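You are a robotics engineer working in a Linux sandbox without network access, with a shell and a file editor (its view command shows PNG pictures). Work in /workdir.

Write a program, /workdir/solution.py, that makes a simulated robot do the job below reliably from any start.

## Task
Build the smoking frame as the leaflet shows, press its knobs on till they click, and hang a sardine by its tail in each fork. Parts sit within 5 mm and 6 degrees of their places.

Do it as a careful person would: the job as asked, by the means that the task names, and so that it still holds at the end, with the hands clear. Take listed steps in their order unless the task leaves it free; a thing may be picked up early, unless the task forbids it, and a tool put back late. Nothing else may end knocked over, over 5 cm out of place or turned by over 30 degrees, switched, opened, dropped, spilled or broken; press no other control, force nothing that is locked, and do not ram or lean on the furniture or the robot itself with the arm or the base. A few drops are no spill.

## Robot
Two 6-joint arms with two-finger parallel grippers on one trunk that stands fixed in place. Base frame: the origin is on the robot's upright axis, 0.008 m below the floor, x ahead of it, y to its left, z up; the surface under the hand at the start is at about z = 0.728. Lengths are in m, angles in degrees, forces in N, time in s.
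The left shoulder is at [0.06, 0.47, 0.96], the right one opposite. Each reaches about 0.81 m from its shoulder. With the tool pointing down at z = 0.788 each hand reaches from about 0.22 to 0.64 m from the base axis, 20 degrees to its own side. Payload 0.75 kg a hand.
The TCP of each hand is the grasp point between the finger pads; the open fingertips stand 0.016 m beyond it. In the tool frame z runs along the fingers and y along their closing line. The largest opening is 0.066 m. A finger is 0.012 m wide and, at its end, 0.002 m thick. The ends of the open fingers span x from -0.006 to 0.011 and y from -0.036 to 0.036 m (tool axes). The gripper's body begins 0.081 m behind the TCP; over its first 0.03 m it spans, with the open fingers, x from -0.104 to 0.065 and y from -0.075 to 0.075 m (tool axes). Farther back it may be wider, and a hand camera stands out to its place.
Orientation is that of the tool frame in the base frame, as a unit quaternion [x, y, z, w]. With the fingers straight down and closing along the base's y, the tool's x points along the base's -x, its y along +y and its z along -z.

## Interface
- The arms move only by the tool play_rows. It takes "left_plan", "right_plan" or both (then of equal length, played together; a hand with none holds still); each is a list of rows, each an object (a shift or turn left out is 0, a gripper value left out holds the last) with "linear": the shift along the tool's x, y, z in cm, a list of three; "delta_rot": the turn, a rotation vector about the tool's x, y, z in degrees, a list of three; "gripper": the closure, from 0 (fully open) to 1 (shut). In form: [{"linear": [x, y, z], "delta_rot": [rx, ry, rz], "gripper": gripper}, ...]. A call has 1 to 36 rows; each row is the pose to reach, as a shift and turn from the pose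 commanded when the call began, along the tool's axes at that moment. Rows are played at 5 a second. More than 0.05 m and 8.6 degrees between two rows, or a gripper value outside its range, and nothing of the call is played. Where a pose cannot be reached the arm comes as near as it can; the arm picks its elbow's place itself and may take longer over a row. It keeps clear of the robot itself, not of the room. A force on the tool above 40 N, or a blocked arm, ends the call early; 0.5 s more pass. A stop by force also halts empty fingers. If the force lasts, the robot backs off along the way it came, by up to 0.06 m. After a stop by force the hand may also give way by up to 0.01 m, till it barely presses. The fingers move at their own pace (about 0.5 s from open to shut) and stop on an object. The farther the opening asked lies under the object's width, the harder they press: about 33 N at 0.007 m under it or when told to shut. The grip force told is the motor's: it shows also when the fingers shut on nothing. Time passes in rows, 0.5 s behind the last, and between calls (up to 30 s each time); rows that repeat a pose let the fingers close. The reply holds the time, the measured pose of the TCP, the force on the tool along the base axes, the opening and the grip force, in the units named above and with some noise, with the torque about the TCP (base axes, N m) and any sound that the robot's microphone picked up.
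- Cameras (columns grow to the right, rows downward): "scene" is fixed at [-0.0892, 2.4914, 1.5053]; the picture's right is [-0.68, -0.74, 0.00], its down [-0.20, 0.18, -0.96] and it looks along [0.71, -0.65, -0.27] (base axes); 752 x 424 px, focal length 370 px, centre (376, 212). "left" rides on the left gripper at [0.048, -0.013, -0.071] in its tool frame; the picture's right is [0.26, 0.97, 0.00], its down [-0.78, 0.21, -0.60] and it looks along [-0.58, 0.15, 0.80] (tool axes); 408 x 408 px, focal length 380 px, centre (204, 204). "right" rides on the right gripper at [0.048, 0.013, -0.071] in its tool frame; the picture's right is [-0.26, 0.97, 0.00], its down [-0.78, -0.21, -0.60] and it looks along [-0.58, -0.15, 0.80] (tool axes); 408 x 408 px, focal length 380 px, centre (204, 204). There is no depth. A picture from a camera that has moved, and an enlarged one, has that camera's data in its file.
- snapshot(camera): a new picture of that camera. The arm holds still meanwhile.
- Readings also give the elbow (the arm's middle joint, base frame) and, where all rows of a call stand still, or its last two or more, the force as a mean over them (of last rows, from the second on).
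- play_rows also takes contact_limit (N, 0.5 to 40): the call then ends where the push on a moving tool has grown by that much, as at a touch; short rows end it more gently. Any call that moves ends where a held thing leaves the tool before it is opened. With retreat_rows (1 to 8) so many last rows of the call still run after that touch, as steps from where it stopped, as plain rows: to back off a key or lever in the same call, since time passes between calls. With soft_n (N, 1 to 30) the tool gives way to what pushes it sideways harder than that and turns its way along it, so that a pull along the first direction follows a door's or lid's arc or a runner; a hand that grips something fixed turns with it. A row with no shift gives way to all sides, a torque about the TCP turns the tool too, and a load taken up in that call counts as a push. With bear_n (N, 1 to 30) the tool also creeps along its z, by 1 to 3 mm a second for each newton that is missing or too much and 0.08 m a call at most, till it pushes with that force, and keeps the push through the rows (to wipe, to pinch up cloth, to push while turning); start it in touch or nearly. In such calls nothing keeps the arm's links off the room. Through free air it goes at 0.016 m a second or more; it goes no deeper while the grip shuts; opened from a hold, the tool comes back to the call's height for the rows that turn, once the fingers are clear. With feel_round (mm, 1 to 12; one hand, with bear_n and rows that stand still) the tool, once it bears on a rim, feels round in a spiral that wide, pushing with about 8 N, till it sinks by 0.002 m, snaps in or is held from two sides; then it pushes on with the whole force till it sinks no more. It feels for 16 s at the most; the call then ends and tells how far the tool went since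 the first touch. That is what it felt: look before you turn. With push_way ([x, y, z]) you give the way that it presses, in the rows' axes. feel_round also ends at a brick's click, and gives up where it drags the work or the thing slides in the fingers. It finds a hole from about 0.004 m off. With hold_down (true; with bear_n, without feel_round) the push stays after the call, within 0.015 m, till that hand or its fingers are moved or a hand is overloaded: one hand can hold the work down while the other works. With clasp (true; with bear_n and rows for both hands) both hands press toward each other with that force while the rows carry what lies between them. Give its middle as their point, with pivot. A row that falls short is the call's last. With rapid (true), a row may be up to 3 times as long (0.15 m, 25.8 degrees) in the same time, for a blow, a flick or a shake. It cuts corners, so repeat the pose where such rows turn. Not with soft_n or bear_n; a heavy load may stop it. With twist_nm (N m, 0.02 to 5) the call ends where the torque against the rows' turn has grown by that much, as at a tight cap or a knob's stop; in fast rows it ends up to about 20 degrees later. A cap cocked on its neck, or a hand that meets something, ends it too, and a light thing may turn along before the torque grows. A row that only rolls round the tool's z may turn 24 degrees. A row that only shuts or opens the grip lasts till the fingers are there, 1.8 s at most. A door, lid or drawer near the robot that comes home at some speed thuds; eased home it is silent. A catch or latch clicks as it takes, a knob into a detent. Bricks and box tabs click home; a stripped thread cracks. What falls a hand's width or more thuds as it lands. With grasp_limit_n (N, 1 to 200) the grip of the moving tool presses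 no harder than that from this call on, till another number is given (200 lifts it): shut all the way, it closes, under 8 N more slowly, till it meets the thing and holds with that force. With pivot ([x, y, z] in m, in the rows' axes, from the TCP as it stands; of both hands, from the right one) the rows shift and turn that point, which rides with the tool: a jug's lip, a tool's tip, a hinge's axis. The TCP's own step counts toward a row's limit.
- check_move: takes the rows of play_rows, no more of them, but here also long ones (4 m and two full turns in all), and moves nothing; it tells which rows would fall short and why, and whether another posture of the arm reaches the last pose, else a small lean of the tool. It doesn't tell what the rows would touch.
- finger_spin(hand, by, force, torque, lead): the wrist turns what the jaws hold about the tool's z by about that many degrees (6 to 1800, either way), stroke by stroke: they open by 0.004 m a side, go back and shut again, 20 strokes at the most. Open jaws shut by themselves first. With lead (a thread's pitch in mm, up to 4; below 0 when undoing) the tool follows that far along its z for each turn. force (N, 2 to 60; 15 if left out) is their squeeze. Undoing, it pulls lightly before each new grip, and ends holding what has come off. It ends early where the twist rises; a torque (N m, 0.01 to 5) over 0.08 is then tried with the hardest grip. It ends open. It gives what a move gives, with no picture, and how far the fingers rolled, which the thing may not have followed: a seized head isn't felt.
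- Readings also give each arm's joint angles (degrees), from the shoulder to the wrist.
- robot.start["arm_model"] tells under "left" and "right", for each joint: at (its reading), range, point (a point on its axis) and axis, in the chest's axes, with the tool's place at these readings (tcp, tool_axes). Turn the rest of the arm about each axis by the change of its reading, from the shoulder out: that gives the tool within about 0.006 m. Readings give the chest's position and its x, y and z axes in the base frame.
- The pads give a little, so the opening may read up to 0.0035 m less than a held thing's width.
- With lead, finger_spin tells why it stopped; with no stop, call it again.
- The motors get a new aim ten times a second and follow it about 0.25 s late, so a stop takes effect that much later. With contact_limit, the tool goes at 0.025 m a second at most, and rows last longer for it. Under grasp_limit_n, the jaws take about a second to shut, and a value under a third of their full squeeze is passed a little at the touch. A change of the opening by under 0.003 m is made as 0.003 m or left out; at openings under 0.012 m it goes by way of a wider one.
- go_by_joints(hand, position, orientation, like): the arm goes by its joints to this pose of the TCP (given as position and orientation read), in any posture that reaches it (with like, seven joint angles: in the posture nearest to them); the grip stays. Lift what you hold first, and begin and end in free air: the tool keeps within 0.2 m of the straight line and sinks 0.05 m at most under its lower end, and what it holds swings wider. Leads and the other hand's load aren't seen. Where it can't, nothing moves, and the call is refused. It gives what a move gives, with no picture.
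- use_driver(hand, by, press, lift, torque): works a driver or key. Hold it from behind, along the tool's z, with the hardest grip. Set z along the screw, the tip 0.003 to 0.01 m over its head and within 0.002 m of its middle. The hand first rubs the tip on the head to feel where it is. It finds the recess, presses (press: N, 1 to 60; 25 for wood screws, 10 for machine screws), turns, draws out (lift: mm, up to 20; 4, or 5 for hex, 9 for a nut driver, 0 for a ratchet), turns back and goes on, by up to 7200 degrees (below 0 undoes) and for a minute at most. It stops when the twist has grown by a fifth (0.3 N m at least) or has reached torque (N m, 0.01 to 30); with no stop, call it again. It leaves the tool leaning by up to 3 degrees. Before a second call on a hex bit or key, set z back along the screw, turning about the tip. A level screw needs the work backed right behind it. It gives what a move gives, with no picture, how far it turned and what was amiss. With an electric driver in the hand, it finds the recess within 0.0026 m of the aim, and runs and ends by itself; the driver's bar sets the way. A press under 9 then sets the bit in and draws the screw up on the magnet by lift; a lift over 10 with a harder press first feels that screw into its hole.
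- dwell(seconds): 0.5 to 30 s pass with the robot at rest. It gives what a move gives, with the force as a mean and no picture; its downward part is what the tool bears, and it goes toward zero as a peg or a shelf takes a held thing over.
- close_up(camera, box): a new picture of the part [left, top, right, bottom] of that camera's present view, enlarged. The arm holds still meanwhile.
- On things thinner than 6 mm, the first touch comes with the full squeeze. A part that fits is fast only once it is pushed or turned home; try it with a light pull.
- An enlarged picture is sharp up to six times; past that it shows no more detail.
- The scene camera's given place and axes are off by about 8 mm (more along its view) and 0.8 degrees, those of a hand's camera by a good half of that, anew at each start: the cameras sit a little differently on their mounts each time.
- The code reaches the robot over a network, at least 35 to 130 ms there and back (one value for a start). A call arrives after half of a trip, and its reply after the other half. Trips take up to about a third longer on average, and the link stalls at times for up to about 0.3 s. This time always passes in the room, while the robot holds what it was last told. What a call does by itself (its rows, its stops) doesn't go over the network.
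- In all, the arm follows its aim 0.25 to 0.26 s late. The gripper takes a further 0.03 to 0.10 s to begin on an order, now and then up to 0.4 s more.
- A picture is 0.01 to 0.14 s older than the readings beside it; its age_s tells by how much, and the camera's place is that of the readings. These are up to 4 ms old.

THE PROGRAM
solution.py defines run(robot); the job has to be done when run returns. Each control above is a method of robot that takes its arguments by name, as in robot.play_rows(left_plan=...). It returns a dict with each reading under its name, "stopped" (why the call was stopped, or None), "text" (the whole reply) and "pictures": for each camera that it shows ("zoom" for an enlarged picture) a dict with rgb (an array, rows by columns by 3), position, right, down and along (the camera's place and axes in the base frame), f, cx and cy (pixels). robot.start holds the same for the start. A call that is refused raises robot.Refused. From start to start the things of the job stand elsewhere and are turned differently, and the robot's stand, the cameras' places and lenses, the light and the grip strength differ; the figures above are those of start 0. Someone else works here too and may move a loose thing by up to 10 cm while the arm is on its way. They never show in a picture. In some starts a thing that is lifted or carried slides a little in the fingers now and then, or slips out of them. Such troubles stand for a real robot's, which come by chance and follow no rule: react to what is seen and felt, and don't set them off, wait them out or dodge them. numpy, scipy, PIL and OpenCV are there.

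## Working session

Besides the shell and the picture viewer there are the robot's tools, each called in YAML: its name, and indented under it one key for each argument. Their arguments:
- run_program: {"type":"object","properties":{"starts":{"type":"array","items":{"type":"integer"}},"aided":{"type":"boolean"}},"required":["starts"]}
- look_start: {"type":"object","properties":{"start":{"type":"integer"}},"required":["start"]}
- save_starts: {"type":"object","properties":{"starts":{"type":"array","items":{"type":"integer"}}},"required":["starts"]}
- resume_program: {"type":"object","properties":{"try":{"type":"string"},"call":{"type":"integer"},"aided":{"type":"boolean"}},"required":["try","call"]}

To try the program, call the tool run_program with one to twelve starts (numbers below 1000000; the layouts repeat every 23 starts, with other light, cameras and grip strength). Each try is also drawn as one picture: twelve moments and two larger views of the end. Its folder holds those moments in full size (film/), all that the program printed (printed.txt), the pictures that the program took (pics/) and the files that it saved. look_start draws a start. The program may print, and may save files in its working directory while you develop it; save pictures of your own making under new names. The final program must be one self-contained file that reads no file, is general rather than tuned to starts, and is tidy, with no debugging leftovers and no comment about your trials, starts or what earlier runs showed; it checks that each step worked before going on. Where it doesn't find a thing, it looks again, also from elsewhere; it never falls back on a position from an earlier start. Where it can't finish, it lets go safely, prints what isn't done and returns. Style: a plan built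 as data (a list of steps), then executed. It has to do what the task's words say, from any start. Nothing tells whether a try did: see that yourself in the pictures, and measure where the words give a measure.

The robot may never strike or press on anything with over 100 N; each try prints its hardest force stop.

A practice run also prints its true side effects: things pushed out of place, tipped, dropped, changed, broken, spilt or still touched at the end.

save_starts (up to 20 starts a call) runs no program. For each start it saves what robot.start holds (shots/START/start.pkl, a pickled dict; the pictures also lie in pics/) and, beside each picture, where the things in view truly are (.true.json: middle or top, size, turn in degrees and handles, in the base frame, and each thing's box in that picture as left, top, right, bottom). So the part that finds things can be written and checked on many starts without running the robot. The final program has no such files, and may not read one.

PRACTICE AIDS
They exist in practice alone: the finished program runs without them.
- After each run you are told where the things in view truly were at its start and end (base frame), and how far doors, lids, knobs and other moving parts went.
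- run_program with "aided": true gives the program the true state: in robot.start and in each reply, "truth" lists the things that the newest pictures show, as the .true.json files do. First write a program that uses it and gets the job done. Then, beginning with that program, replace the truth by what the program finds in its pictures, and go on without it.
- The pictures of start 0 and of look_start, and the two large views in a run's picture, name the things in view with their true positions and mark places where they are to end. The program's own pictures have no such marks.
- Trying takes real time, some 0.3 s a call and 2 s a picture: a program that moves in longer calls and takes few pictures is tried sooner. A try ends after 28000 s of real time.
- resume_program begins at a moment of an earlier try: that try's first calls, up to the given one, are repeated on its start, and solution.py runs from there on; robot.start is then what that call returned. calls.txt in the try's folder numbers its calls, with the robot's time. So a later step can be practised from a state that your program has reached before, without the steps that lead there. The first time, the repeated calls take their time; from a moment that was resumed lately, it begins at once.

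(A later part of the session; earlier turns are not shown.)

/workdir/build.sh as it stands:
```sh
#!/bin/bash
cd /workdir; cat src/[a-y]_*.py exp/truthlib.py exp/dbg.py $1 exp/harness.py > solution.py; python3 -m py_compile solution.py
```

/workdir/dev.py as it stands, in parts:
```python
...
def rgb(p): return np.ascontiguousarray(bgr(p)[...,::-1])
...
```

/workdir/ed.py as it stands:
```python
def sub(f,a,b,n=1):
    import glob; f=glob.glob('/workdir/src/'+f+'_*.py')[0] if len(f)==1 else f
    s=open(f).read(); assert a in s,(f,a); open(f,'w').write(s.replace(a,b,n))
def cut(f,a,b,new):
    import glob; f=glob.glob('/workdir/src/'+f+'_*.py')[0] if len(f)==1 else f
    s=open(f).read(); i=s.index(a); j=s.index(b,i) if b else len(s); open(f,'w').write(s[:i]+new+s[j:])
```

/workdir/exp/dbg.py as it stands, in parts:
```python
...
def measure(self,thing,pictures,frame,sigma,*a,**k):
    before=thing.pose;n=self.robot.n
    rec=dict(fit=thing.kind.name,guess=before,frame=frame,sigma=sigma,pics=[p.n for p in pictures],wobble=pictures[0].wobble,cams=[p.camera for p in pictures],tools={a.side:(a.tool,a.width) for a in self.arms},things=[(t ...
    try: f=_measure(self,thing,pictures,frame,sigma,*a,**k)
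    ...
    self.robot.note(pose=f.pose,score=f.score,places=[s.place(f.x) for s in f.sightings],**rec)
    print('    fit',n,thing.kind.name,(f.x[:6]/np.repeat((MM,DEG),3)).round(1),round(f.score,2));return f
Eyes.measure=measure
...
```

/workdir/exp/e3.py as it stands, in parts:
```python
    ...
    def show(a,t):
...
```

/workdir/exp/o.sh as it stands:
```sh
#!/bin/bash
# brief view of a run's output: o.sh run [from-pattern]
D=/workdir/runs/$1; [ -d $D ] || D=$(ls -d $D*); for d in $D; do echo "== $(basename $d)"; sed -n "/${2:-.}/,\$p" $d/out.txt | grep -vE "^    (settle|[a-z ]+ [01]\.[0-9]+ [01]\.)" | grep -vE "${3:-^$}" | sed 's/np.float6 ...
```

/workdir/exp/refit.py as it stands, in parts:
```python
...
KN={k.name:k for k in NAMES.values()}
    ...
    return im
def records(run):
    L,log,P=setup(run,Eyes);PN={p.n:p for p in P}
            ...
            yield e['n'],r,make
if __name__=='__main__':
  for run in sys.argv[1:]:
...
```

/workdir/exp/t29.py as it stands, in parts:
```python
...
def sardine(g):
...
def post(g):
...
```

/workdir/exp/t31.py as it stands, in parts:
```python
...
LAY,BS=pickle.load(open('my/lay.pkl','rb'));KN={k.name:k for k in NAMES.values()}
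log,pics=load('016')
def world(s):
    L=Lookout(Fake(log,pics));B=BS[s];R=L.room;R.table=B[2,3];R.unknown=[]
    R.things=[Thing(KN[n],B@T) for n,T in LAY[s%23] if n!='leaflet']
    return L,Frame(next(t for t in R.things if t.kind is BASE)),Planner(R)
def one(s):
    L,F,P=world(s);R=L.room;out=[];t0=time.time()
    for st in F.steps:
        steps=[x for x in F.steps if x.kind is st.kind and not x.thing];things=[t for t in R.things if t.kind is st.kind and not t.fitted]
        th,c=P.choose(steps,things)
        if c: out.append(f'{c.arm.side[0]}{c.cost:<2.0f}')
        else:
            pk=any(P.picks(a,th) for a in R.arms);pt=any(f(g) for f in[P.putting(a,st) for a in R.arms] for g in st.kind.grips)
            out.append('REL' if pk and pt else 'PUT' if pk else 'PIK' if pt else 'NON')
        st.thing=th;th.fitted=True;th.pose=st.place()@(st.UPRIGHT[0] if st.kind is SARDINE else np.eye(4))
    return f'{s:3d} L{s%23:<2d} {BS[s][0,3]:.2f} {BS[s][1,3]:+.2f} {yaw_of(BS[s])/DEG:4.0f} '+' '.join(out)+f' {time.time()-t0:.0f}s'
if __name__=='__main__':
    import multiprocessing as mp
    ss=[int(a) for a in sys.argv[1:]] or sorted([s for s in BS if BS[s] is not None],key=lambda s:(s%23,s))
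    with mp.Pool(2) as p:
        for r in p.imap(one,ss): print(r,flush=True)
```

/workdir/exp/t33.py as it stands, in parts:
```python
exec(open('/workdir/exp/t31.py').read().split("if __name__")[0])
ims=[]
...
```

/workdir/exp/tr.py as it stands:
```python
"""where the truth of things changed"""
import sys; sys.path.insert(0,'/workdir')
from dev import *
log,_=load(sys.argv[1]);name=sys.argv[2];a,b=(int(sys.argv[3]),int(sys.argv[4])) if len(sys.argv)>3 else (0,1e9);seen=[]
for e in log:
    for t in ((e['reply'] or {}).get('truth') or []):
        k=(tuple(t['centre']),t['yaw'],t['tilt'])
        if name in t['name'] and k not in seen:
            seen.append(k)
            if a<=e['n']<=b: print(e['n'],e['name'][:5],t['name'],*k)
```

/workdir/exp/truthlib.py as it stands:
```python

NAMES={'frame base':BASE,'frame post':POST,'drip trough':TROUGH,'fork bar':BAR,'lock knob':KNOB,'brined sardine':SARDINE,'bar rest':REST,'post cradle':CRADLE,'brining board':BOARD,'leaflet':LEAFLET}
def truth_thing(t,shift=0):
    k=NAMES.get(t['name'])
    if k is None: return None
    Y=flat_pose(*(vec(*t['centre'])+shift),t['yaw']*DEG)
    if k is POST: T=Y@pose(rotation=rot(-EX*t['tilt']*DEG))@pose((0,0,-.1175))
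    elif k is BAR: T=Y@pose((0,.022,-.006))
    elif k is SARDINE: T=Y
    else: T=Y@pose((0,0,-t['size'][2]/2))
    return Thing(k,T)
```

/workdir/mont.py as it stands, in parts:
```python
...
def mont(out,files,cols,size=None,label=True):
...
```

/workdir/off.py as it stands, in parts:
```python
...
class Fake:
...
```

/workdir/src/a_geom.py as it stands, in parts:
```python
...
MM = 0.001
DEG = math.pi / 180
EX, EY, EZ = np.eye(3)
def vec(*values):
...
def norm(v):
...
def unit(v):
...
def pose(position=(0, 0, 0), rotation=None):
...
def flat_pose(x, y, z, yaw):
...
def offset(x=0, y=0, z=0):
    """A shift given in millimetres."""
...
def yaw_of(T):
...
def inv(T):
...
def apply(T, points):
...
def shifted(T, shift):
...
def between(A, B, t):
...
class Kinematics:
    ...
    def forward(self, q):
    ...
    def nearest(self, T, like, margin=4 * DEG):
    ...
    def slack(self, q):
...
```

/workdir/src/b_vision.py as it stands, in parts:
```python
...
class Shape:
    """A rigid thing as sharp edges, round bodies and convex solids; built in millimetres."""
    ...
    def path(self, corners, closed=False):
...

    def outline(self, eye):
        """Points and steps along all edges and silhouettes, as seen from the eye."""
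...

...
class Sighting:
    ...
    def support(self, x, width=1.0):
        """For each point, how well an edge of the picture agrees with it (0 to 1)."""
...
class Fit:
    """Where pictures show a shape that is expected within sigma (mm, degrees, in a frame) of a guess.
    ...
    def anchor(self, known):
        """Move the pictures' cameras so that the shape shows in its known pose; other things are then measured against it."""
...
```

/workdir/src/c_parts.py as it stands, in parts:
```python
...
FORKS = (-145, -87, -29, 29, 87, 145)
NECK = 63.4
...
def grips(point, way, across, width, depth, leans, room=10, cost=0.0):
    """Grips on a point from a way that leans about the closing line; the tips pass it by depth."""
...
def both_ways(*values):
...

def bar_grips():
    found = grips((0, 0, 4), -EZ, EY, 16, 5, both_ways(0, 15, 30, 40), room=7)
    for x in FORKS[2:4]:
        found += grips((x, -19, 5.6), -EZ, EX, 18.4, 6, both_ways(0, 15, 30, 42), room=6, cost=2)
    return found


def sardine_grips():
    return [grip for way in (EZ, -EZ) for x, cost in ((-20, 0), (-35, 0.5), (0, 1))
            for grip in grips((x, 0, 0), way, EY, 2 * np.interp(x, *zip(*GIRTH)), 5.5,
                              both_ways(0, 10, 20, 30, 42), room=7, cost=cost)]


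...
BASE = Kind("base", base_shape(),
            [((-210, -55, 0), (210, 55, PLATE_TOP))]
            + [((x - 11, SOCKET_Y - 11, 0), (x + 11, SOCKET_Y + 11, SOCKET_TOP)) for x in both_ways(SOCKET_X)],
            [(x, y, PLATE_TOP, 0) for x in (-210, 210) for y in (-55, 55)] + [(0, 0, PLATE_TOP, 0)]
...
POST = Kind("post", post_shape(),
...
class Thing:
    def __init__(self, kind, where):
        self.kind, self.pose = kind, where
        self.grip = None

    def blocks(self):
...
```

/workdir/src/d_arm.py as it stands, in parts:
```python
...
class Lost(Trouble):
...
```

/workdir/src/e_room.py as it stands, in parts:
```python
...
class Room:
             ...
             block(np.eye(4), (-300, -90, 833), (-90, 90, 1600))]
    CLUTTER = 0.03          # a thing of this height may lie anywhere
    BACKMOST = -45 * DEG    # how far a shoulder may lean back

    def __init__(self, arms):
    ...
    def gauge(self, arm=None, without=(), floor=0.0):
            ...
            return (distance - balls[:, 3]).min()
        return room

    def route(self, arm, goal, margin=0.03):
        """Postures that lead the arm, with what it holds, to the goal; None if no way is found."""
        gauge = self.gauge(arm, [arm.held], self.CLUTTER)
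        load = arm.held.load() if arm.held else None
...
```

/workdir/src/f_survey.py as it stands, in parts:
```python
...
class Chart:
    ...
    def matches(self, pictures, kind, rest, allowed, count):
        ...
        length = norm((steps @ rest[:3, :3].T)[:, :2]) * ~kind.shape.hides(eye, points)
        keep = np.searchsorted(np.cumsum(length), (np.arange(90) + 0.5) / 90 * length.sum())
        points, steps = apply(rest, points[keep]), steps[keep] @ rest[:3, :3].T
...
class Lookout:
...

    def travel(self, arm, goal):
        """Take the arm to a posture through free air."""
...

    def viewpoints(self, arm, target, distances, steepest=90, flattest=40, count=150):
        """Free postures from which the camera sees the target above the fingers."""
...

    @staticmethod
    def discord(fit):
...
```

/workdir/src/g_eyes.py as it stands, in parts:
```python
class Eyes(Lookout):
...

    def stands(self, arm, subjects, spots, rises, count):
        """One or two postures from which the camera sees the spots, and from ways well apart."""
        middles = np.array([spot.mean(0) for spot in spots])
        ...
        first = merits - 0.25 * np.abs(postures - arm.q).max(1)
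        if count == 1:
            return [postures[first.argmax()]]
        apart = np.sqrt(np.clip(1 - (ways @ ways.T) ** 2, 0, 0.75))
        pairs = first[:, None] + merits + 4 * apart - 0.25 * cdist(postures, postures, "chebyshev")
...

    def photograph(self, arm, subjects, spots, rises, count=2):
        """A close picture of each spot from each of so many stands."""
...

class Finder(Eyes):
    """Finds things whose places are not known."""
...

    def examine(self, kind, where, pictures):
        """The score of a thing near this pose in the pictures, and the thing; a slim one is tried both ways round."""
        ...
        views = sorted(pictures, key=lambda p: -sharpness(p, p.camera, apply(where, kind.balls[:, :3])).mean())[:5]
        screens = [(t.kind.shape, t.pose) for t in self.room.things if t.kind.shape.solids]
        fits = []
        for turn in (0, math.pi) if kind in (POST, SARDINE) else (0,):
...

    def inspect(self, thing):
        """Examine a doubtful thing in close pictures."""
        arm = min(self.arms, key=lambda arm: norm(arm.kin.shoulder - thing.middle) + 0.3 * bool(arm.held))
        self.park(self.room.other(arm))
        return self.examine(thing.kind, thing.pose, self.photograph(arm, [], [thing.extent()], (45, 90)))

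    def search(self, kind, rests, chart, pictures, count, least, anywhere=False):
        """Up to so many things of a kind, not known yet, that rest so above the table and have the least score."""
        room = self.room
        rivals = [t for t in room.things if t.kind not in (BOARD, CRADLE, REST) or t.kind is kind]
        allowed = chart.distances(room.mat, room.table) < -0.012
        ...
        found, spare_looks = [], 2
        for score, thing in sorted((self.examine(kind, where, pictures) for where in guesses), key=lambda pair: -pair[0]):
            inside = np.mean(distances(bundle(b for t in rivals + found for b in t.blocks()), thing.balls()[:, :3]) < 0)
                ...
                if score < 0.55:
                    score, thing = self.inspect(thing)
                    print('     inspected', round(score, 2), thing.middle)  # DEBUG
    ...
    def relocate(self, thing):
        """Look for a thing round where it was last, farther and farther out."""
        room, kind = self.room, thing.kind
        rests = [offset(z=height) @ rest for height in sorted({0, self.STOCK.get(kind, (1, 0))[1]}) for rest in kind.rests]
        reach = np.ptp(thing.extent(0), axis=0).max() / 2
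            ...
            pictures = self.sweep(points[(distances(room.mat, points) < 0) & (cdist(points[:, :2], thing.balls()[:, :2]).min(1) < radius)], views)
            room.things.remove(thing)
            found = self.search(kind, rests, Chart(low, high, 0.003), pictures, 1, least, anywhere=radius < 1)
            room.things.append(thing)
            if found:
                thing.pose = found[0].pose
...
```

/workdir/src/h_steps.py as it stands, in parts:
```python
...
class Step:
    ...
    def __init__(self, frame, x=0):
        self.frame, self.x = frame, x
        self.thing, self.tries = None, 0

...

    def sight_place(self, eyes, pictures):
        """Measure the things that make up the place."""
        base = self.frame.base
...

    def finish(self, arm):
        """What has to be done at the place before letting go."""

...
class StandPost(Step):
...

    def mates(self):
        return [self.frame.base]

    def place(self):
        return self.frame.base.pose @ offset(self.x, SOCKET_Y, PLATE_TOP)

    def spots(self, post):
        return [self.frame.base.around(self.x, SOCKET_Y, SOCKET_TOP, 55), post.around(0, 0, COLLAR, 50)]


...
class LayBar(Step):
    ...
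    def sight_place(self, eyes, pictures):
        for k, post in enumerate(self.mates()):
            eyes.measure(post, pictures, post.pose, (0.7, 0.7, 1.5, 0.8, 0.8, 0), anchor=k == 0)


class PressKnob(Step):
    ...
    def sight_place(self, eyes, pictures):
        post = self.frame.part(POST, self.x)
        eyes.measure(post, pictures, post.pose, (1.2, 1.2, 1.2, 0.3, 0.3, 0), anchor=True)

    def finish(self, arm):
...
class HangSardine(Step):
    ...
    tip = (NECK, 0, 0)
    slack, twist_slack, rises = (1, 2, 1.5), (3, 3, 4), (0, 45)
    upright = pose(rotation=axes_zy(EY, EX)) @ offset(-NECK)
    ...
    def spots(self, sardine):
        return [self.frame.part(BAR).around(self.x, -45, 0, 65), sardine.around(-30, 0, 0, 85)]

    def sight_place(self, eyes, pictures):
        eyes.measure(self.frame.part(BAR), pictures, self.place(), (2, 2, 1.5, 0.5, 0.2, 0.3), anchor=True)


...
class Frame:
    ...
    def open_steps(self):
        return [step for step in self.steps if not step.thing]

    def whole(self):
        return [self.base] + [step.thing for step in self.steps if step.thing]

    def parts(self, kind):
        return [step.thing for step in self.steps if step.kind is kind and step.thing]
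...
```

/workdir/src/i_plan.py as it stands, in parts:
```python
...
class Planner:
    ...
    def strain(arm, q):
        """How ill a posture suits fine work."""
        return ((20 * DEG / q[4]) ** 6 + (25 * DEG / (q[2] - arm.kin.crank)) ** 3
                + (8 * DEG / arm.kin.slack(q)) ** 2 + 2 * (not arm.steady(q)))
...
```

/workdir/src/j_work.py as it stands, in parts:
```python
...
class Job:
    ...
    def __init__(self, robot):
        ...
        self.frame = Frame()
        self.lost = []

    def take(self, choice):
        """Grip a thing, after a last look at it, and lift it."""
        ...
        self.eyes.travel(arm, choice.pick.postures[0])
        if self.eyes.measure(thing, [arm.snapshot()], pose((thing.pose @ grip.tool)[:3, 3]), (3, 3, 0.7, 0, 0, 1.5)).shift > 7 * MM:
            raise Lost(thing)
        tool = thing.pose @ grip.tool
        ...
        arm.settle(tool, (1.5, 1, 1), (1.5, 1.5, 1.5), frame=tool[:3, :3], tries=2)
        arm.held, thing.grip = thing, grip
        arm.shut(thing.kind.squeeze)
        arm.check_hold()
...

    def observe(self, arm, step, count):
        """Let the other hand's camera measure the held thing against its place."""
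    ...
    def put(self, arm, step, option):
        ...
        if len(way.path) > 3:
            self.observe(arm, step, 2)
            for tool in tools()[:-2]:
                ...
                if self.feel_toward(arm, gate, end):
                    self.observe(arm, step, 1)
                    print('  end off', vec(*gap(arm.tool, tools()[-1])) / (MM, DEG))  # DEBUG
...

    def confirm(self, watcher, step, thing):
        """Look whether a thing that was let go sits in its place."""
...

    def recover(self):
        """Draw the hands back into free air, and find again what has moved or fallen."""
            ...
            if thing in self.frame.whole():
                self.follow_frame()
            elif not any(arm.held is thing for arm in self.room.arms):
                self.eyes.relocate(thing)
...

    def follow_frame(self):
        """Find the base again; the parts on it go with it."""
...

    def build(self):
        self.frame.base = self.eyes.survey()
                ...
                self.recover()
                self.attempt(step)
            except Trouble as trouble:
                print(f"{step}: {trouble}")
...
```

```bash
cd /workdir && exp/o.sh 022_start13 "the fork bar at" "lag|rest|bear" | head -40; for s in 1 7 13; do exp/o.sh 022_start$s . "fit|lag|off|put|shut" | sed '/fork bar at/,$d' | tr '\n' ';' ; echo; done; ls -la --time-style=full-iso runs/022*/log.pkl
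```

```text
== 022_start13
the fork bar at +0 try 1 call 289
 fit 293 fork bar [-0.4 -0.4 0.5 -0. -0. 0. ] 0.77
 shut 17.5
 put right ((2.5), ([ 35., 50., 40., 32., 64., -55.])) call 306
 fit 313 post [-0.1 -0.1 -0.9 0. -0.2 -0. ] 0.8
 fit 313 post [ 0.3 -0.2 0.4 0. 0.2 0. ] 0.63
 fit 313 fork bar [ 6.1 -0.6 3.6 0.9 -0.4 -0.9] 0.81
 hover off 16.5 2.3
the fork bar at +0: a straight move is out of reach
the fork bar at +0 try 2 call 313
 put right None call 315
the fork bar at +0: there is nowhere to hand the fork bar over
the fork bar at +0 try 3 call 315
 put right None call 315
the fork bar at +0: there is nowhere to hand the fork bar over
the fork bar at +0 try 4 call 315
 put right None call 315
the fork bar at +0: there is nowhere to hand the fork bar over
the fork bar at +0 try 5 call 315
 put right None call 315
the fork bar at +0: there is nowhere to hand the fork bar over
the fork bar at +0 try 6 call 315
 put right None call 315
the fork bar at +0: there is nowhere to hand the fork bar over
the fork bar at +0 try 7 call 315
 put right None call 315
the fork bar at +0: there is nowhere to hand the fork bar over
the fork bar at +0 try 8 call 315
 put right None call 315
the fork bar at +0: there is nowhere to hand the fork bar over
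the fork bar at +0 try 9 call 315
 put right None call 315
the fork bar at +0: there is nowhere to hand the fork bar over
Giving up: the fork bar at +0 was tried 9 times
END 316 cpu 119
Not done: the fork bar at +0
Not done: the knob at -190
Not done: the knob at +190
Not done: the sardine at -29
== 022_start1;[0.4 0.4 0.9 0.8 0.5 0.5 0.5 0.5 0.5 0.5 0.6 1. 0.8 0.3 0.2 0.3 0.5 0.3 0.6 1.2 0.8 0.4 0.2 0.5] [0.5323 0.0652 0.7144] -89.64350854108389; sweep 19 120; inspected 0.58 [0.3365 0.455 0.7327];the post at -190 try 1 call 125; sits [ 0.1 0.1 1.7 -0.1 0. 0. ];the post at +190 try 1 call 162; sits [ 0.1 -0. 0.9 -0.1 0. 0. ];the trough at -86 try 1 call 205; sits [-0.2 0.9 0.1 -0.2 -0.1 -0.1];the trough at +86 try 1 call 242; sits [ 0.3 -1.3 1. 0.1 0.1 0.1];
== 022_start7;[1. 1. 0.3 0.9 0.8 1.1 0.9 0.7 0.6 0.3 0.7 1.8 1.4 0.3 0.4 0.6 1. 0.6 1.1 0.4 1.3 0.6 1.2 0.4] [ 0.4788 -0.0915 0.7101] -83.76808864247093; sweep 19 117;the post at -190 try 1 call 117; sits [-0.5 0.2 0.7 -0.2 0.1 -0. ];the post at +190 try 1 call 149; sits [ 0.2 0.3 1. -0. -0.1 0. ];the trough at -86 try 1 call 191; sits [-0.2 -0.4 0.8 -0.1 0.1 0.1];the trough at +86 try 1 call 222; sits [-0.5 1.7 0.2 -0.2 -0.2 -0.1];
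== 022_start13;[0.5 1.6 0.5 0.4 0.8 0.4 0.8 0.3 0.4 0.3 0.5 0.5 0.6 0.7 2.6 0.6 1.1 0.5 0.7 0.4 0.6 0.5 0.4 0.6] [ 0.5116 -0.0042 0.7157] -97.3552567316977; sweep 18 120; inspected 0.63 [0.3056 0.3934 0.7323];the post at -190 try 1 call 125; sits [-0.2 0.1 1.9 -0. 0.2 -0. ];the post at +190 try 1 call 159; sits [ 0.4 0.4 0.7 0.2 0. -0. ];the trough at -86 try 1 call 195;the trough at -86: stopped in row 6 (left hand): the held thing left the tool; the commanded pose is now the measured one;the trough at -86 try 2 call 205; sweep 4 216; sits [ 1.6 0.1 0.8 0.4 -0.1 0.5];the trough at +86 try 1 call 243; sits [-0.2 -1.5 1. 0.4 -0.1 0.1];
-rw-r--r-- 1 agent agent 3159905 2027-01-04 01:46:31.407905734 +0000 runs/022_start1/log.pkl
-rw-r--r-- 1 agent agent 1526010 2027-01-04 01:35:00.943876611 +0000 runs/022_start13/log.pkl
-rw-r--r-- 1 agent agent 2569104 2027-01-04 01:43:01.583896884 +0000 runs/022_start7/log.pkl
```

```bash
cd /workdir && cat > exp/show.py <<'EOF'
"""show.py run n[:kind] ... : overlays of the recorded fits at these calls"""
exec(open('/workdir/exp/refit.py').read().split("if __name__")[0])
out=[];cache={}
for arg in sys.argv[1:]:
    if not arg.isdigit() or len(arg)==3 and arg[0]=='0': run=arg;R=list(records(run));continue
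    ims=None
    for n,r,make in R:
        if n==int(arg):
            ps,sc=make();k=KN[r['fit']];F=Fit(k.shape,ps,r['guess'],r['frame'],r['sigma'],sc)
            print(run,n,k.name,round(F.score,2),np.round(F.scores,2),(F.x[:6]/np.repeat((MM,DEG),3)).round(1),[len(s.at) for s in F.sightings])
            S=350
            if ims is None: ims=[cv2.resize(np.ascontiguousarray(p.rgb[...,::-1]),(S,S),interpolation=cv2.INTER_AREA) for p in ps]
            for s,im in zip(F.sightings,ims):
                s.measure(F.x,4)
                for a,g in zip(s.at,s.support(F.x,1.5)):
                    u,v=np.round((a+.5)*S/s.picture.size[0]-.5).astype(int);im[v:v+1+(g<=.4),u:u+1+(g<=.4)]=(0,255,255) if g>0.4 else (0,0,255)
    cv2.putText(ims[0],arg,(3,16),0,.6,(255,255,0),2);out+=ims
mont('/workdir/my/a.png',out,4)
EOF
python3 exp/show.py 022_start1 388 591 598 022_start7 500; python3 exp/tr.py 022_start1 sardine 580 640 | cut -c1-70 | awk 'NR%2==0'
```

```text
022_start1 388 post 0.4 [0.5  0.21] [-0.1 -0.2  0.  -0.1  0.  -0. ] [80, 4]
022_start1 591 fork bar 0.6 [0.65 0.   0.65 0.65] [ 1.4 -5.3 -0.4  2.2 -0.2  0.1] [744, 0, 640, 522]
022_start1 591 sardine 0.57 [0.73 0.71 0.47 0.63] [ 3.7 -1.8  2.9  0.1 -3.4  0.7] [218, 251, 196, 152]
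022_start1 598 fork bar 0.54 [0.64 0.54] [-3.6  5.5 -0.2 -0.2  0.   0. ] [633, 28]
022_start1 598 sardine 0.21 [0.12 0.31] [-1.   0.6 -1.7 -0.2 -0.1 -0.2] [209, 195]
022_start7 500 fork bar 0.72 [0.71 0.76] [ 7.  -2.5  3.   1.2 -0.5  0. ] [770, 753]
583 play_ brined sardine (0.517, -0.356, 0.816) -91.0 1
585 play_ brined sardine (0.498, 0.034, 0.875) -26.0 89
592 play_ brined sardine (0.508, 0.033, 0.873) -176.0 92
593 play_ brined sardine (0.518, 0.034, 0.873) -177.0 92
594 play_ brined sardine (0.528, 0.035, 0.872) 175.0 95
595 play_ brined sardine (0.536, 0.034, 0.873) 174.0 95
599 play_ brined sardine (0.524, 0.094, 0.872) 28.0 90
600 play_ brined sardine (0.493, 0.034, 0.872) 146.0 92
612 play_ brined sardine (0.518, 0.036, 0.875) 174.0 92
614 play_ brined sardine (0.537, 0.036, 0.874) -180.0 92
618 play_ brined sardine (0.508, 0.036, 0.874) 66.0 90
619 play_ brined sardine (0.493, 0.035, 0.873) 44.0 90
625 play_ brined sardine (0.508, 0.033, 0.876) -176.0 92
627 play_ brined sardine (0.523, 0.093, 0.873) 10.0 90
628 play_ brined sardine (0.523, 0.093, 0.873) -29.0 90
629 play_ brined sardine (0.523, 0.093, 0.873) -28.0 90
632 play_ brined sardine (0.533, 0.036, 0.872) -37.0 90
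633 play_ brined sardine (0.532, 0.036, 0.872) 5.0 89
```

View /workdir/my/a.png

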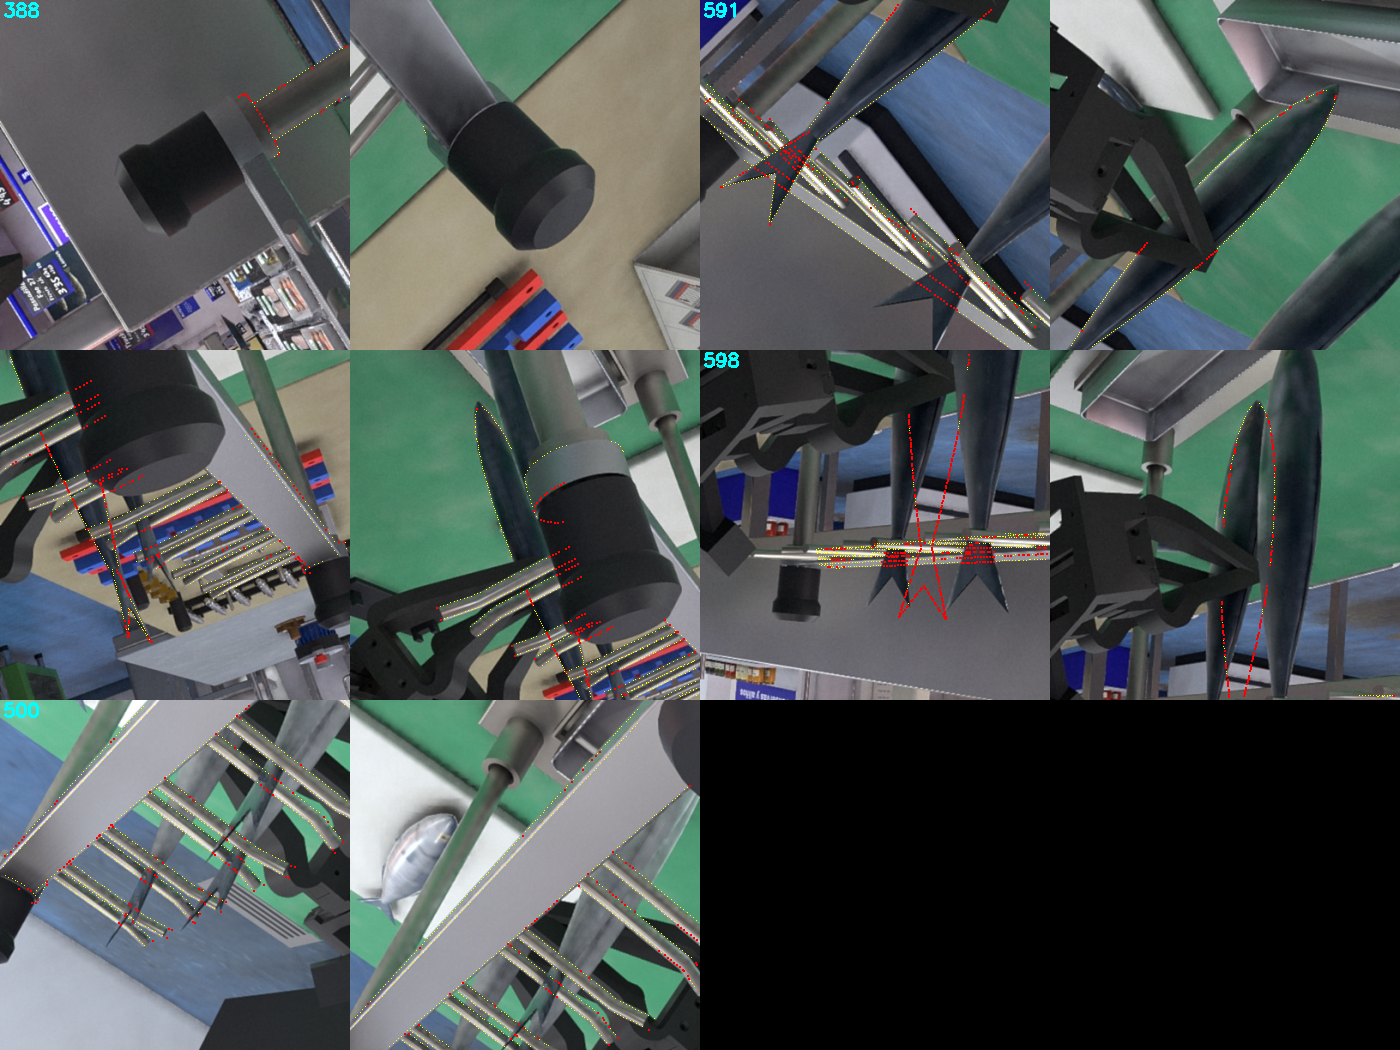

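```bash
cd /workdir && python3 - <<'EOF'
from ed import *
sub('b','''    def outline(self, eye):''','''    def add(self, other, T):
        """Take in another shape that stands in this pose."""
        def moved(rows):
            ways = rows[:, 3:].reshape(-1, rows.shape[1] // 3 - 1, 3) @ T[:3, :3].T
            return np.hstack([apply(T, rows[:, :3]), *ways.swapaxes(0, 1)])
        self.edges = np.vstack([self.edges, moved(other.edges)])
        self.rounds = np.vstack([self.rounds, np.hstack([moved(other.rounds[:, :12]), other.rounds[:, 12:]])])
        self.solids += [(apply(T, corners), planes @ inv(T)) for corners, planes in other.solids]

    def outline(self, eye):''')
# routes
cut('e','''    def route(self''',None,'''

class Route:
    """The search for postures that lead an arm, with what it holds, through free air to a goal."""

    MARGIN = 0.03
    BACKMOST = -45 * DEG                  # how far a shoulder may lean back
    SWING = vec(1, 1, 1, 0.5, 0.5, 0.4)   # how much each joint moves the hand

    def __init__(self, room, arm, goal):
        self.room, self.arm, self.rng = room, arm, room.rng
        self.gauge = room.gauge(arm, [arm.held], Room.CLUTTER)
        self.load = arm.held.load() if arm.held else np.zeros((0, 4))
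        self.start, self.goal = arm.q, goal
        self.ends = [(q, self.clearance(q) - 2 * MM) for q in (self.start, goal)]

    def clearance(self, q):
        balls = self.room.balls(self.arm, q, self.arm.width if self.arm.held else Arm.OPEN, self.load)
        links, load = np.split(balls[len(Room.GRIPPER):], [len(balls) - len(Room.GRIPPER) - len(self.load)])
        return min(self.gauge(balls), cdist(links[:, :3], load[:, :3]).min(initial=1) - 0.05)

    def free(self, a, b):
        """Whether the way between two postures has room; near a tight end, it only has to lead out."""
        steps = np.linspace(b, a, 2 + int(np.abs((b - a) * self.SWING).max() / DEG))
        return all(self.clearance(q) >= min([self.MARGIN] + [has + 0.04 * np.abs(q - end).max() for end, has in self.ends])
                   for q in [b, *self.rng.permutation(steps[1:])])

    def allows(self, q):
        return q is not None and self.arm.kin.slack(q) > 5 * DEG and abs(q[4]) > 15 * DEG and q[1] > self.BACKMOST

    def escapes(self, q):
        """Postures above and behind this one."""
        T, kin = self.arm.kin.forward(q), self.arm.kin
        inward = unit((kin.shoulder - T[:3, 3]) * (1, 1, 0))
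        return [kin.nearest(shifted(T, by * way), q) for by in (0.05, 0.1, 0.2) for way in (EZ, EZ + inward, -T[:3, 2])]

    def find(self):
        """Grow a tree of ways from each end till two meet; None if they don't."""
        if self.free(self.start, self.goal):
            return [self.goal]
        trees = [[self.start]], [[self.goal]]
        first = [q for pair in zip(self.escapes(self.start), self.escapes(self.goal)) for q in pair]
        for k in range(2500):
            tree, facing = trees[k % 2], trees[1 - k % 2]
            q = first[k] if k < len(first) else (
                tree[self.rng.integers(len(tree))][-1] + self.rng.normal(size=6) * self.rng.uniform(2, 20) * DEG / self.SWING)
            if not self.allows(q):
                continue
            near, far = (min(ways, key=lambda way: norm((way[-1] - q) * self.SWING)) for ways in (tree, facing))
            if self.free(near[-1], q):
                tree.append(near + [q])
                if self.free(far[-1], q):
                    way = near + [q] + far[::-1]
                    return self.shortened(way[::-1] if k % 2 else way)
                if len(tree) > 150:
                    break
        return None

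    def shortened(self, way):
        if len(way) == 1:
            return []
        k = next(k for k in range(len(way) - 1, 0, -1) if k == 1 or self.free(way[0], way[k]))
        return [way[k]] + self.shortened(way[k:])
''')
sub('e','''    CLUTTER = 0.03          # a thing of this height may lie anywhere
    BACKMOST = -45 * DEG    # how far a shoulder may lean back
''','''    CLUTTER = 0.03   # a thing of this height may lie anywhere
''')
sub('e','''        return room



class Route''','''        return room


class Route''')
cut('f','''    def travel(self''','''    def viewpoints''','''    def travel(self, arm, goal, insist=True):
        """Take the arm to a posture through free air; if need be, an idle other arm makes way."""
        way, other = Route(self.room, arm, goal).find(), self.room.other(arm)
        if way is None and insist and not other.bound_for:
            self.park(other, False)
            way = Route(self.room, arm, goal).find()
        if way is None:
            raise Trouble(f"no free way for the {arm.side} arm")
        arm.go(way, None if arm.held else arm.OPEN)

    def park(self, arm, insist=True):
        if np.abs(arm.q - self.PARKED).max() > 10 * DEG:
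            self.travel(arm, self.PARKED, insist)

''')
# eyes
sub('g','''    def stands(self, arm, subjects, spots, rises, count):
        """One or two postures from which''','''    def stands(self, arm, subjects, spots, rises):
        """Two postures from which''')
sub('g','''        if count == 1:
            return [postures[first.argmax()]]
''','')
cut('g','''    def photograph(self''','''class Finder''','''    def photograph(self, arm, subjects, spots, rises):
        """A close picture of each spot from each of two stands."""
        for attempt in range(3):
            pictures = []
            try:
                for q in self.stands(arm, subjects, spots, rises):
                    if np.abs(q - arm.q).max() > DEG:
                        self.travel(arm, q)
                    pictures += [arm.close_up(spot) for spot in spots]
                return pictures
            except Trouble:
                if attempt == 2:
                    raise

    def measure(self, thing, pictures, frame, sigma):
        """Update a thing's pose from pictures, within about sigma in a frame; returns the fit."""
        screens = self.screens(pictures[0].arm, thing.members)
        fit = Fit(thing.kind.shape, pictures, thing.pose, frame, sigma, screens)
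        if fit.score < 0.6:
            wide = Fit(thing.kind.shape, pictures, thing.pose, frame, 5 * vec(*sigma), screens)
            fit = wide if wide.score > fit.score + 0.1 else fit
        if fit.score < 0.45:
            raise Lost(thing)
        thing.pose = fit.pose
        return fit


''')
sub('c','''        self.grip = None
''','''        self.grip, self.members = None, [self]
''')
sub('f','''        keep = np.searchsorted(''','''        heights = apply(rest, points)[:, 2]
        length *= np.abs(heights - np.median(heights[length > 0])) < 0.012
        keep = np.searchsorted(''')
# steps
cut('h','''    def sight_place(self, eyes, pictures):
        """Measure the things''','''    def finish(self, arm):
        """What''','''    def mates(self):
        """The parts that the thing goes into or onto."""
        return [self.frame.base] + self.frame.parts(TROUGH)

    def sight_place(self, eyes, pictures):
        """Measure the place and tie the pictures' cameras to it."""
        self.frame.sight(eyes, pictures, [self.frame.base], self.place(), (2.5, 2.5, 2, 0, 0, 0.2))

''')
sub('h','''    def mates(self):
        return [self.frame.base]

''','')
sub('h','''    def mates(self):
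        return [self.frame.base] + self.frame.parts(TROUGH)

''','')
sub('h','''        for k, post in enumerate(self.mates()):
            eyes.measure(post, pictures, post.pose, (0.7, 0.7, 1.5, 0.8, 0.8, 0), anchor=k == 0)
''','''        for post in self.mates():
            eyes.measure(post, pictures, post.pose, (0.7, 0.7, 1.5, 0.8, 0.8, 0)).anchor(post.pose)
''')
sub('h','''        eyes.measure(post, pictures, post.pose, (1.2, 1.2, 1.2, 0.3, 0.3, 0), anchor=True)
''','''        self.frame.sight(eyes, pictures, self.mates(), self.place(), (2, 2, 1.5, 0.3, 0.3, 0.3))
        with contextlib.suppress(Lost):
            eyes.measure(post, pictures, self.place(), (0.5, 0.5, 0.3, 0.1, 0.1, 0))
''')
sub('h','''    def mates(self):
        return [self.frame.part(BAR)]

    def place(self):
        return self.frame.part(BAR).pose @ offset(self.x, -30, 3.5)''','''    def mates(self):
        return []

    def place(self):
        return self.frame.part(BAR).pose @ offset(self.x, -27, 3.2)''')
sub('h','''[self.frame.part(BAR).around(self.x, -45, 0, 65), sardine.around(-30, 0, 0, 85)]''','''[sardine.around(NECK + 8, 0, 0, 75), sardine.around(-65, 0, 0, 65)]''')
sub('h','''        eyes.measure(self.frame.part(BAR), pictures, self.place(), (2, 2, 1.5, 0.5, 0.2, 0.3), anchor=True)
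''','''        parts = self.frame.parts(BAR) + self.frame.parts(KNOB)
        self.frame.sight(eyes, pictures, parts, self.place(), (2, 2.5, 1.2, 0.5, 0.2, 0.3))
''')
sub('h','''(3, 3, 4), (0, 45)''','''(3, 3, 4), (18, 55)''')
sub('h','''        self.thing, self.tries = None, 0''','''        self.thing, self.done, self.tries = None, False, 0''')
sub('h','''self.steps if not step.thing]

    def whole''','''self.steps if not step.done]

    def whole''')
cut('h','''    def parts(self, kind):''','''    def parts(self, kind):''','''    def group(self, parts):
        """Some parts as one rigid thing, in the base's frame."""
        group = Thing(copy.copy(BASE), self.base.pose)
        group.kind.shape, group.members = Shape(), parts
        for part in parts:
            group.kind.shape.add(part.kind.shape, inv(group.pose) @ part.pose)
        return group

    def move(self, where):
        """Take note that the base stands there, with all that is on it."""
        change = where @ inv(self.base.pose)
        for part in self.whole():
            part.pose = change @ part.pose

    def sight(self, eyes, pictures, parts, about, sigma):
        """Measure the frame by some of its parts, and tie the pictures' cameras to it."""
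        try:
            fit = eyes.measure(self.group(parts), pictures, about, sigma)
        except Lost:
            raise Lost(self.base) from None
        self.move(between(self.base.pose, fit.pose, 0.5 if norm(fit.x[:3]) < 5 * MM else 1))
        fit.anchor(self.base.pose)

''')
sub('g','''        room, kind = self.room, thing.kind
''','''        room, kind, known = self.room, thing.kind, self.room.things
''')
sub('g','''            room.things.remove(thing)
            found = self.search(kind, rests, Chart(low, high, 0.003), pictures, 1, least, anywhere=radius < 1)
            room.things.append(thing)
''','''            found = self.search(kind, rests, Chart(low, high, 0.003), pictures, 1, least, thing.members, anywhere=radius < 1)
''')
sub('g','''        room, kind, known = self.room, thing.kind, self.room.things
''','''        room, kind = self.room, thing.kind
''')
sub('g','''count, least, anywhere=False):''','''count, least, without=(), anywhere=False):''')
sub('g','''rivals = [t for t in room.things if t.kind not in (BOARD, CRADLE, REST) or t.kind is kind]''','''rivals = [t for t in room.things if t not in without and (t.kind not in (BOARD, CRADLE, REST) or t.kind is kind)]''')
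sub('g','''self.examine(kind, where, pictures) for''','''self.examine(kind, where, pictures, without) for''')
sub('g','''score, thing = self.inspect(thing)''','''score, thing = self.examine(kind, thing.pose, self.inspect(thing, without), without)''')
sub('g','''    def examine(self, kind, where, pictures):''','''    def examine(self, kind, where, pictures, without):''')
sub('g','''for t in self.room.things if t.kind.shape.solids]
        fits''','''for t in self.room.things if t.kind.shape.solids and t not in without]
        fits''')
sub('g','''    def inspect(self, thing):
        """Examine a doubtful thing in close pictures."""''','''    def inspect(self, thing, without):
        """Close pictures of a doubtful thing."""''')
sub('g','''self.examine(thing.kind, thing.pose, self.photograph(arm, [], [thing.extent()], (45, 90)))''','''self.photograph(arm, without, [thing.extent()], (45, 90))''')
# grips
cut('c','''def bar_grips''','''def sardine_grips''','''def bar_grips():
    """Across the bar's middle, or across the two prongs of a fork."""
    found = grips((0, 0, 4), -EZ, EY, 16, 5, both_ways(0, 15, 30, 40), room=7)
    for x, (y, z) in itertools.product(FORKS, ((-19, 5.6), (-33, 7.1))):
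        found += grips((x, y, z), -EZ, EX, 18.4, 6, both_ways(0, 15, 30, 42, 54), room=6, cost=(x / 65) ** 2 + (y / 25) ** 2)
    return found


''')
sub('c','''both_ways(0, 10, 20, 30, 42), room=7''','''both_ways(0, 10, 20, 30, 42, 52), room=7''')
sub('i','''(25 * DEG / (q[2] - arm.kin.crank)) ** 3''','''(32 * DEG / (q[2] - arm.kin.crank)) ** 4''')
# job
sub('j','''        if self.eyes.measure(thing, [arm.snapshot()], pose((thing.pose @ grip.tool)[:3, 3]), (3, 3, 0.7, 0, 0, 1.5)).shift > 7 * MM:
''','''        fit = self.eyes.measure(thing, [arm.snapshot()], pose((thing.pose @ grip.tool)[:3, 3]), (3, 3, 0.7, 0, 0, 1.5))
        if norm(fit.x[:3]) > 7 * MM:
''')
cut('j','''    def observe(self''','''    @staticmethod''','''    def compare(self, watcher, step, thing, expected, sigma):
        """Measure a thing against its place; expected() tells its likely pose and the frame of sigma."""
        for last in (False, True):
            pictures = self.eyes.photograph(watcher, [thing] + step.mates(), step.spots(thing), step.rises)
            try:
                step.sight_place(self.eyes, pictures)
                thing.pose, frame = expected()
                return self.eyes.measure(thing, pictures, frame, sigma)
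            except Lost:
                if last:
                    raise

    def observe(self, arm, step):
        """Let the other hand's camera find how the held thing stands to its place."""
        arm.check_hold()
        thing = arm.held
        thing.pose = arm.tool @ inv(thing.grip.tool)
        self.compare(self.room.other(arm), step, thing, lambda: (thing.pose, arm.tool @ offset(z=10)), (3, 1.5, 2, 1.5, 3, 1.5))
        thing.grip = thing.grip._replace(tool=inv(thing.pose) @ arm.tool)

''')
sub('j','self.observe(arm, step, 2)','self.observe(arm, step)',9)
sub('j','self.observe(arm, step, 1)','self.observe(arm, step)',9)
cut('j','''    def confirm(self''','''    def recover(self''','''    def confirm(self, step):
        """Look whether a thing that was let go sits in its place."""
        thing = step.thing

        def expected():
            seat = step.seat(thing)
            return seat, pose(apply(seat, vec(*step.tip) * MM), step.place()[:3, :3])
        try:
            miss = self.compare(step.watcher, step, thing, expected, step.play).x[:6] / np.repeat((MM, DEG), 3)
        except Lost as lost:
            step.thing = None if lost.thing is thing else thing
            raise
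        print('  sits', miss.round(1))  # DEBUG
        if np.any(np.abs(miss) > step.allowed):
            step.thing = None
            raise Trouble("it sits askew")
        step.done = True

    def attempt(self, step):
        """Take up a thing for the step and put it in its place or, if that hand can't, hand it over."""
        if not any(arm.held for arm in self.room.arms):
            self.take(self.planner.choose([s for s in self.frame.steps if s.kind is step.kind and not s.thing],
                                          [t for t in self.room.all(step.kind) if t not in self.frame.parts(step.kind)]))
        arm = next(arm for arm in self.room.arms if arm.held)
        thing = arm.held
        self.eyes.park(self.room.other(arm))
        option = self.planner.putting(arm, step)(thing.grip)
        print('  put', arm.side, option and (round(option.cost, 1), (option.postures[-2] / DEG).round()), 'call', self.eyes.robot.n)  # DEBUG
        self.fumbles += 1
        if option is None or self.fumbles % 3 == 0:
            self.set_down(arm, self.planner.relay(step, [Choice(0, arm, thing, thing.grip, None)])[1])
            return
        self.put(arm, step, option)
        step.finish(arm)
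        step.thing, step.watcher = thing, self.room.other(arm)
        self.let_go(arm)

''')
sub('j','''        arm.held, thing.grip = thing, grip
''','''        arm.held, thing.grip, self.fumbles = thing, grip, 0
''')
sub('j','''        self.lost = []

''','''        self.lost, self.fumbles = [], 0

''')
sub('j','''                self.attempt(step)
''','''                if not step.thing:
                    self.attempt(step)
                if step.thing:
                    self.confirm(step)
''')
sub('j','''                self.follow_frame()
''','''                group = self.frame.group([self.frame.base] + self.frame.parts(TROUGH) + self.frame.parts(POST))
                self.eyes.relocate(group)
                self.frame.move(group.pose)
''')
cut('j','''    def follow_frame(self''','''    def build(self''','')
sub('h','''        self.thing, self.done, self.tries = None, False, 0''','''        self.thing, self.watcher, self.done, self.tries = None, None, False, 0''')
sub('exp/dbg.py','''for t in self.room.things if t is not thing])''','''for t in self.room.things if t not in thing.members],members=[(t.kind.name,t.pose) for t in thing.members])''')
sub('exp/dbg.py',"""print('    fit',n,thing.kind.name,""","""print('    fit',n,thing.kind.name if thing.members[0] is thing else 'anchor',""")
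EOF
cat >> exp/refit.py <<'EOF'
EOF
python3 - <<'EOF'
import sys; sys.path.insert(0,'/workdir')
from ed import *
sub('/workdir/exp/refit.py','''def records(run):''','''def shape_of(r):
    s=Shape()
    for n,T in r.get('members',[(r['fit'],r['guess'])]): s.add(KN[n].shape,inv(r['guess'])@T)
    return s
def records(run):''')
sub('/workdir/exp/show.py','Fit(k.shape,','Fit(shape_of(r),')
cut('/workdir/exp/t31.py','def world','    return f\'{s:3d}','''def world(s):
    L=Lookout(Fake(log,pics));B=BS[s];R=L.room;R.table=B[2,3];R.unknown=[]
    R.things=[Thing(KN[n],B@T) for n,T in LAY[s%23] if n!='leaflet']
    b=[t.middle for t in R.all(BOARD)];bar=R.all(BAR)[0];M=flat_pose(*bar.pose[:2,3],R.table,yaw_of(bar.pose)+math.pi/2)
    R.mat=bundle([block(M,(-100,-600,-999),(600,600,999))])
    F=Frame();F.base=R.all(BASE)[0]
    return L,F,Planner(R)
def one(s):
    L,F,P=world(s);R=L.room;out=[];t0=time.time()
    for st in F.steps:
        steps=[x for x in F.steps if x.kind is st.kind and not x.thing];things=[t for t in R.all(st.kind) if t not in F.whole()]
        try:
            c=P.choose(steps,things);th=c.thing;p=P.putting(c.arm,st)(c.grip)
            out.append(f'{c.arm.side[0]}{c.cost:<2.0f}' if p else 'rel')
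        except Trouble:
            if not things: out.append('---');continue
            th=things[0];pk=any(P.picks(a,t) for a in R.arms for t in things);pt=any(f(g) for f in[P.putting(a,st) for a in R.arms] for g in st.kind.grips)
            out.append('REL' if pk and pt else 'PUT' if pk else 'PIK' if pt else 'NON')
        st.thing=th;th.pose=st.seat(th)
''')
EOF
./build.sh exp/none.py && timeout 500 python3 exp/t31.py 1 7 8 13
```

```text
  1 L1  0.54 +0.07  -90 l1  r1  l1  r4  l3  l1  r1  l1  r4  l1  r1  l1  r2  15s
  7 L7  0.48 -0.09  -83 l3  r1  r2  r0  r2  l1  r1  rel r1  l1  r1  l1  r1  22s
  8 L8  0.57 -0.06  -88 l1  r1  l5  r3  r5  l1  r1  r0  rel rel rel rel PIK 21s
 13 L13 0.51 -0.01  -97 l1  r1  l3  r2  l7  l1  r1  l1  r1  l1  r1  l2  r1  17s
```

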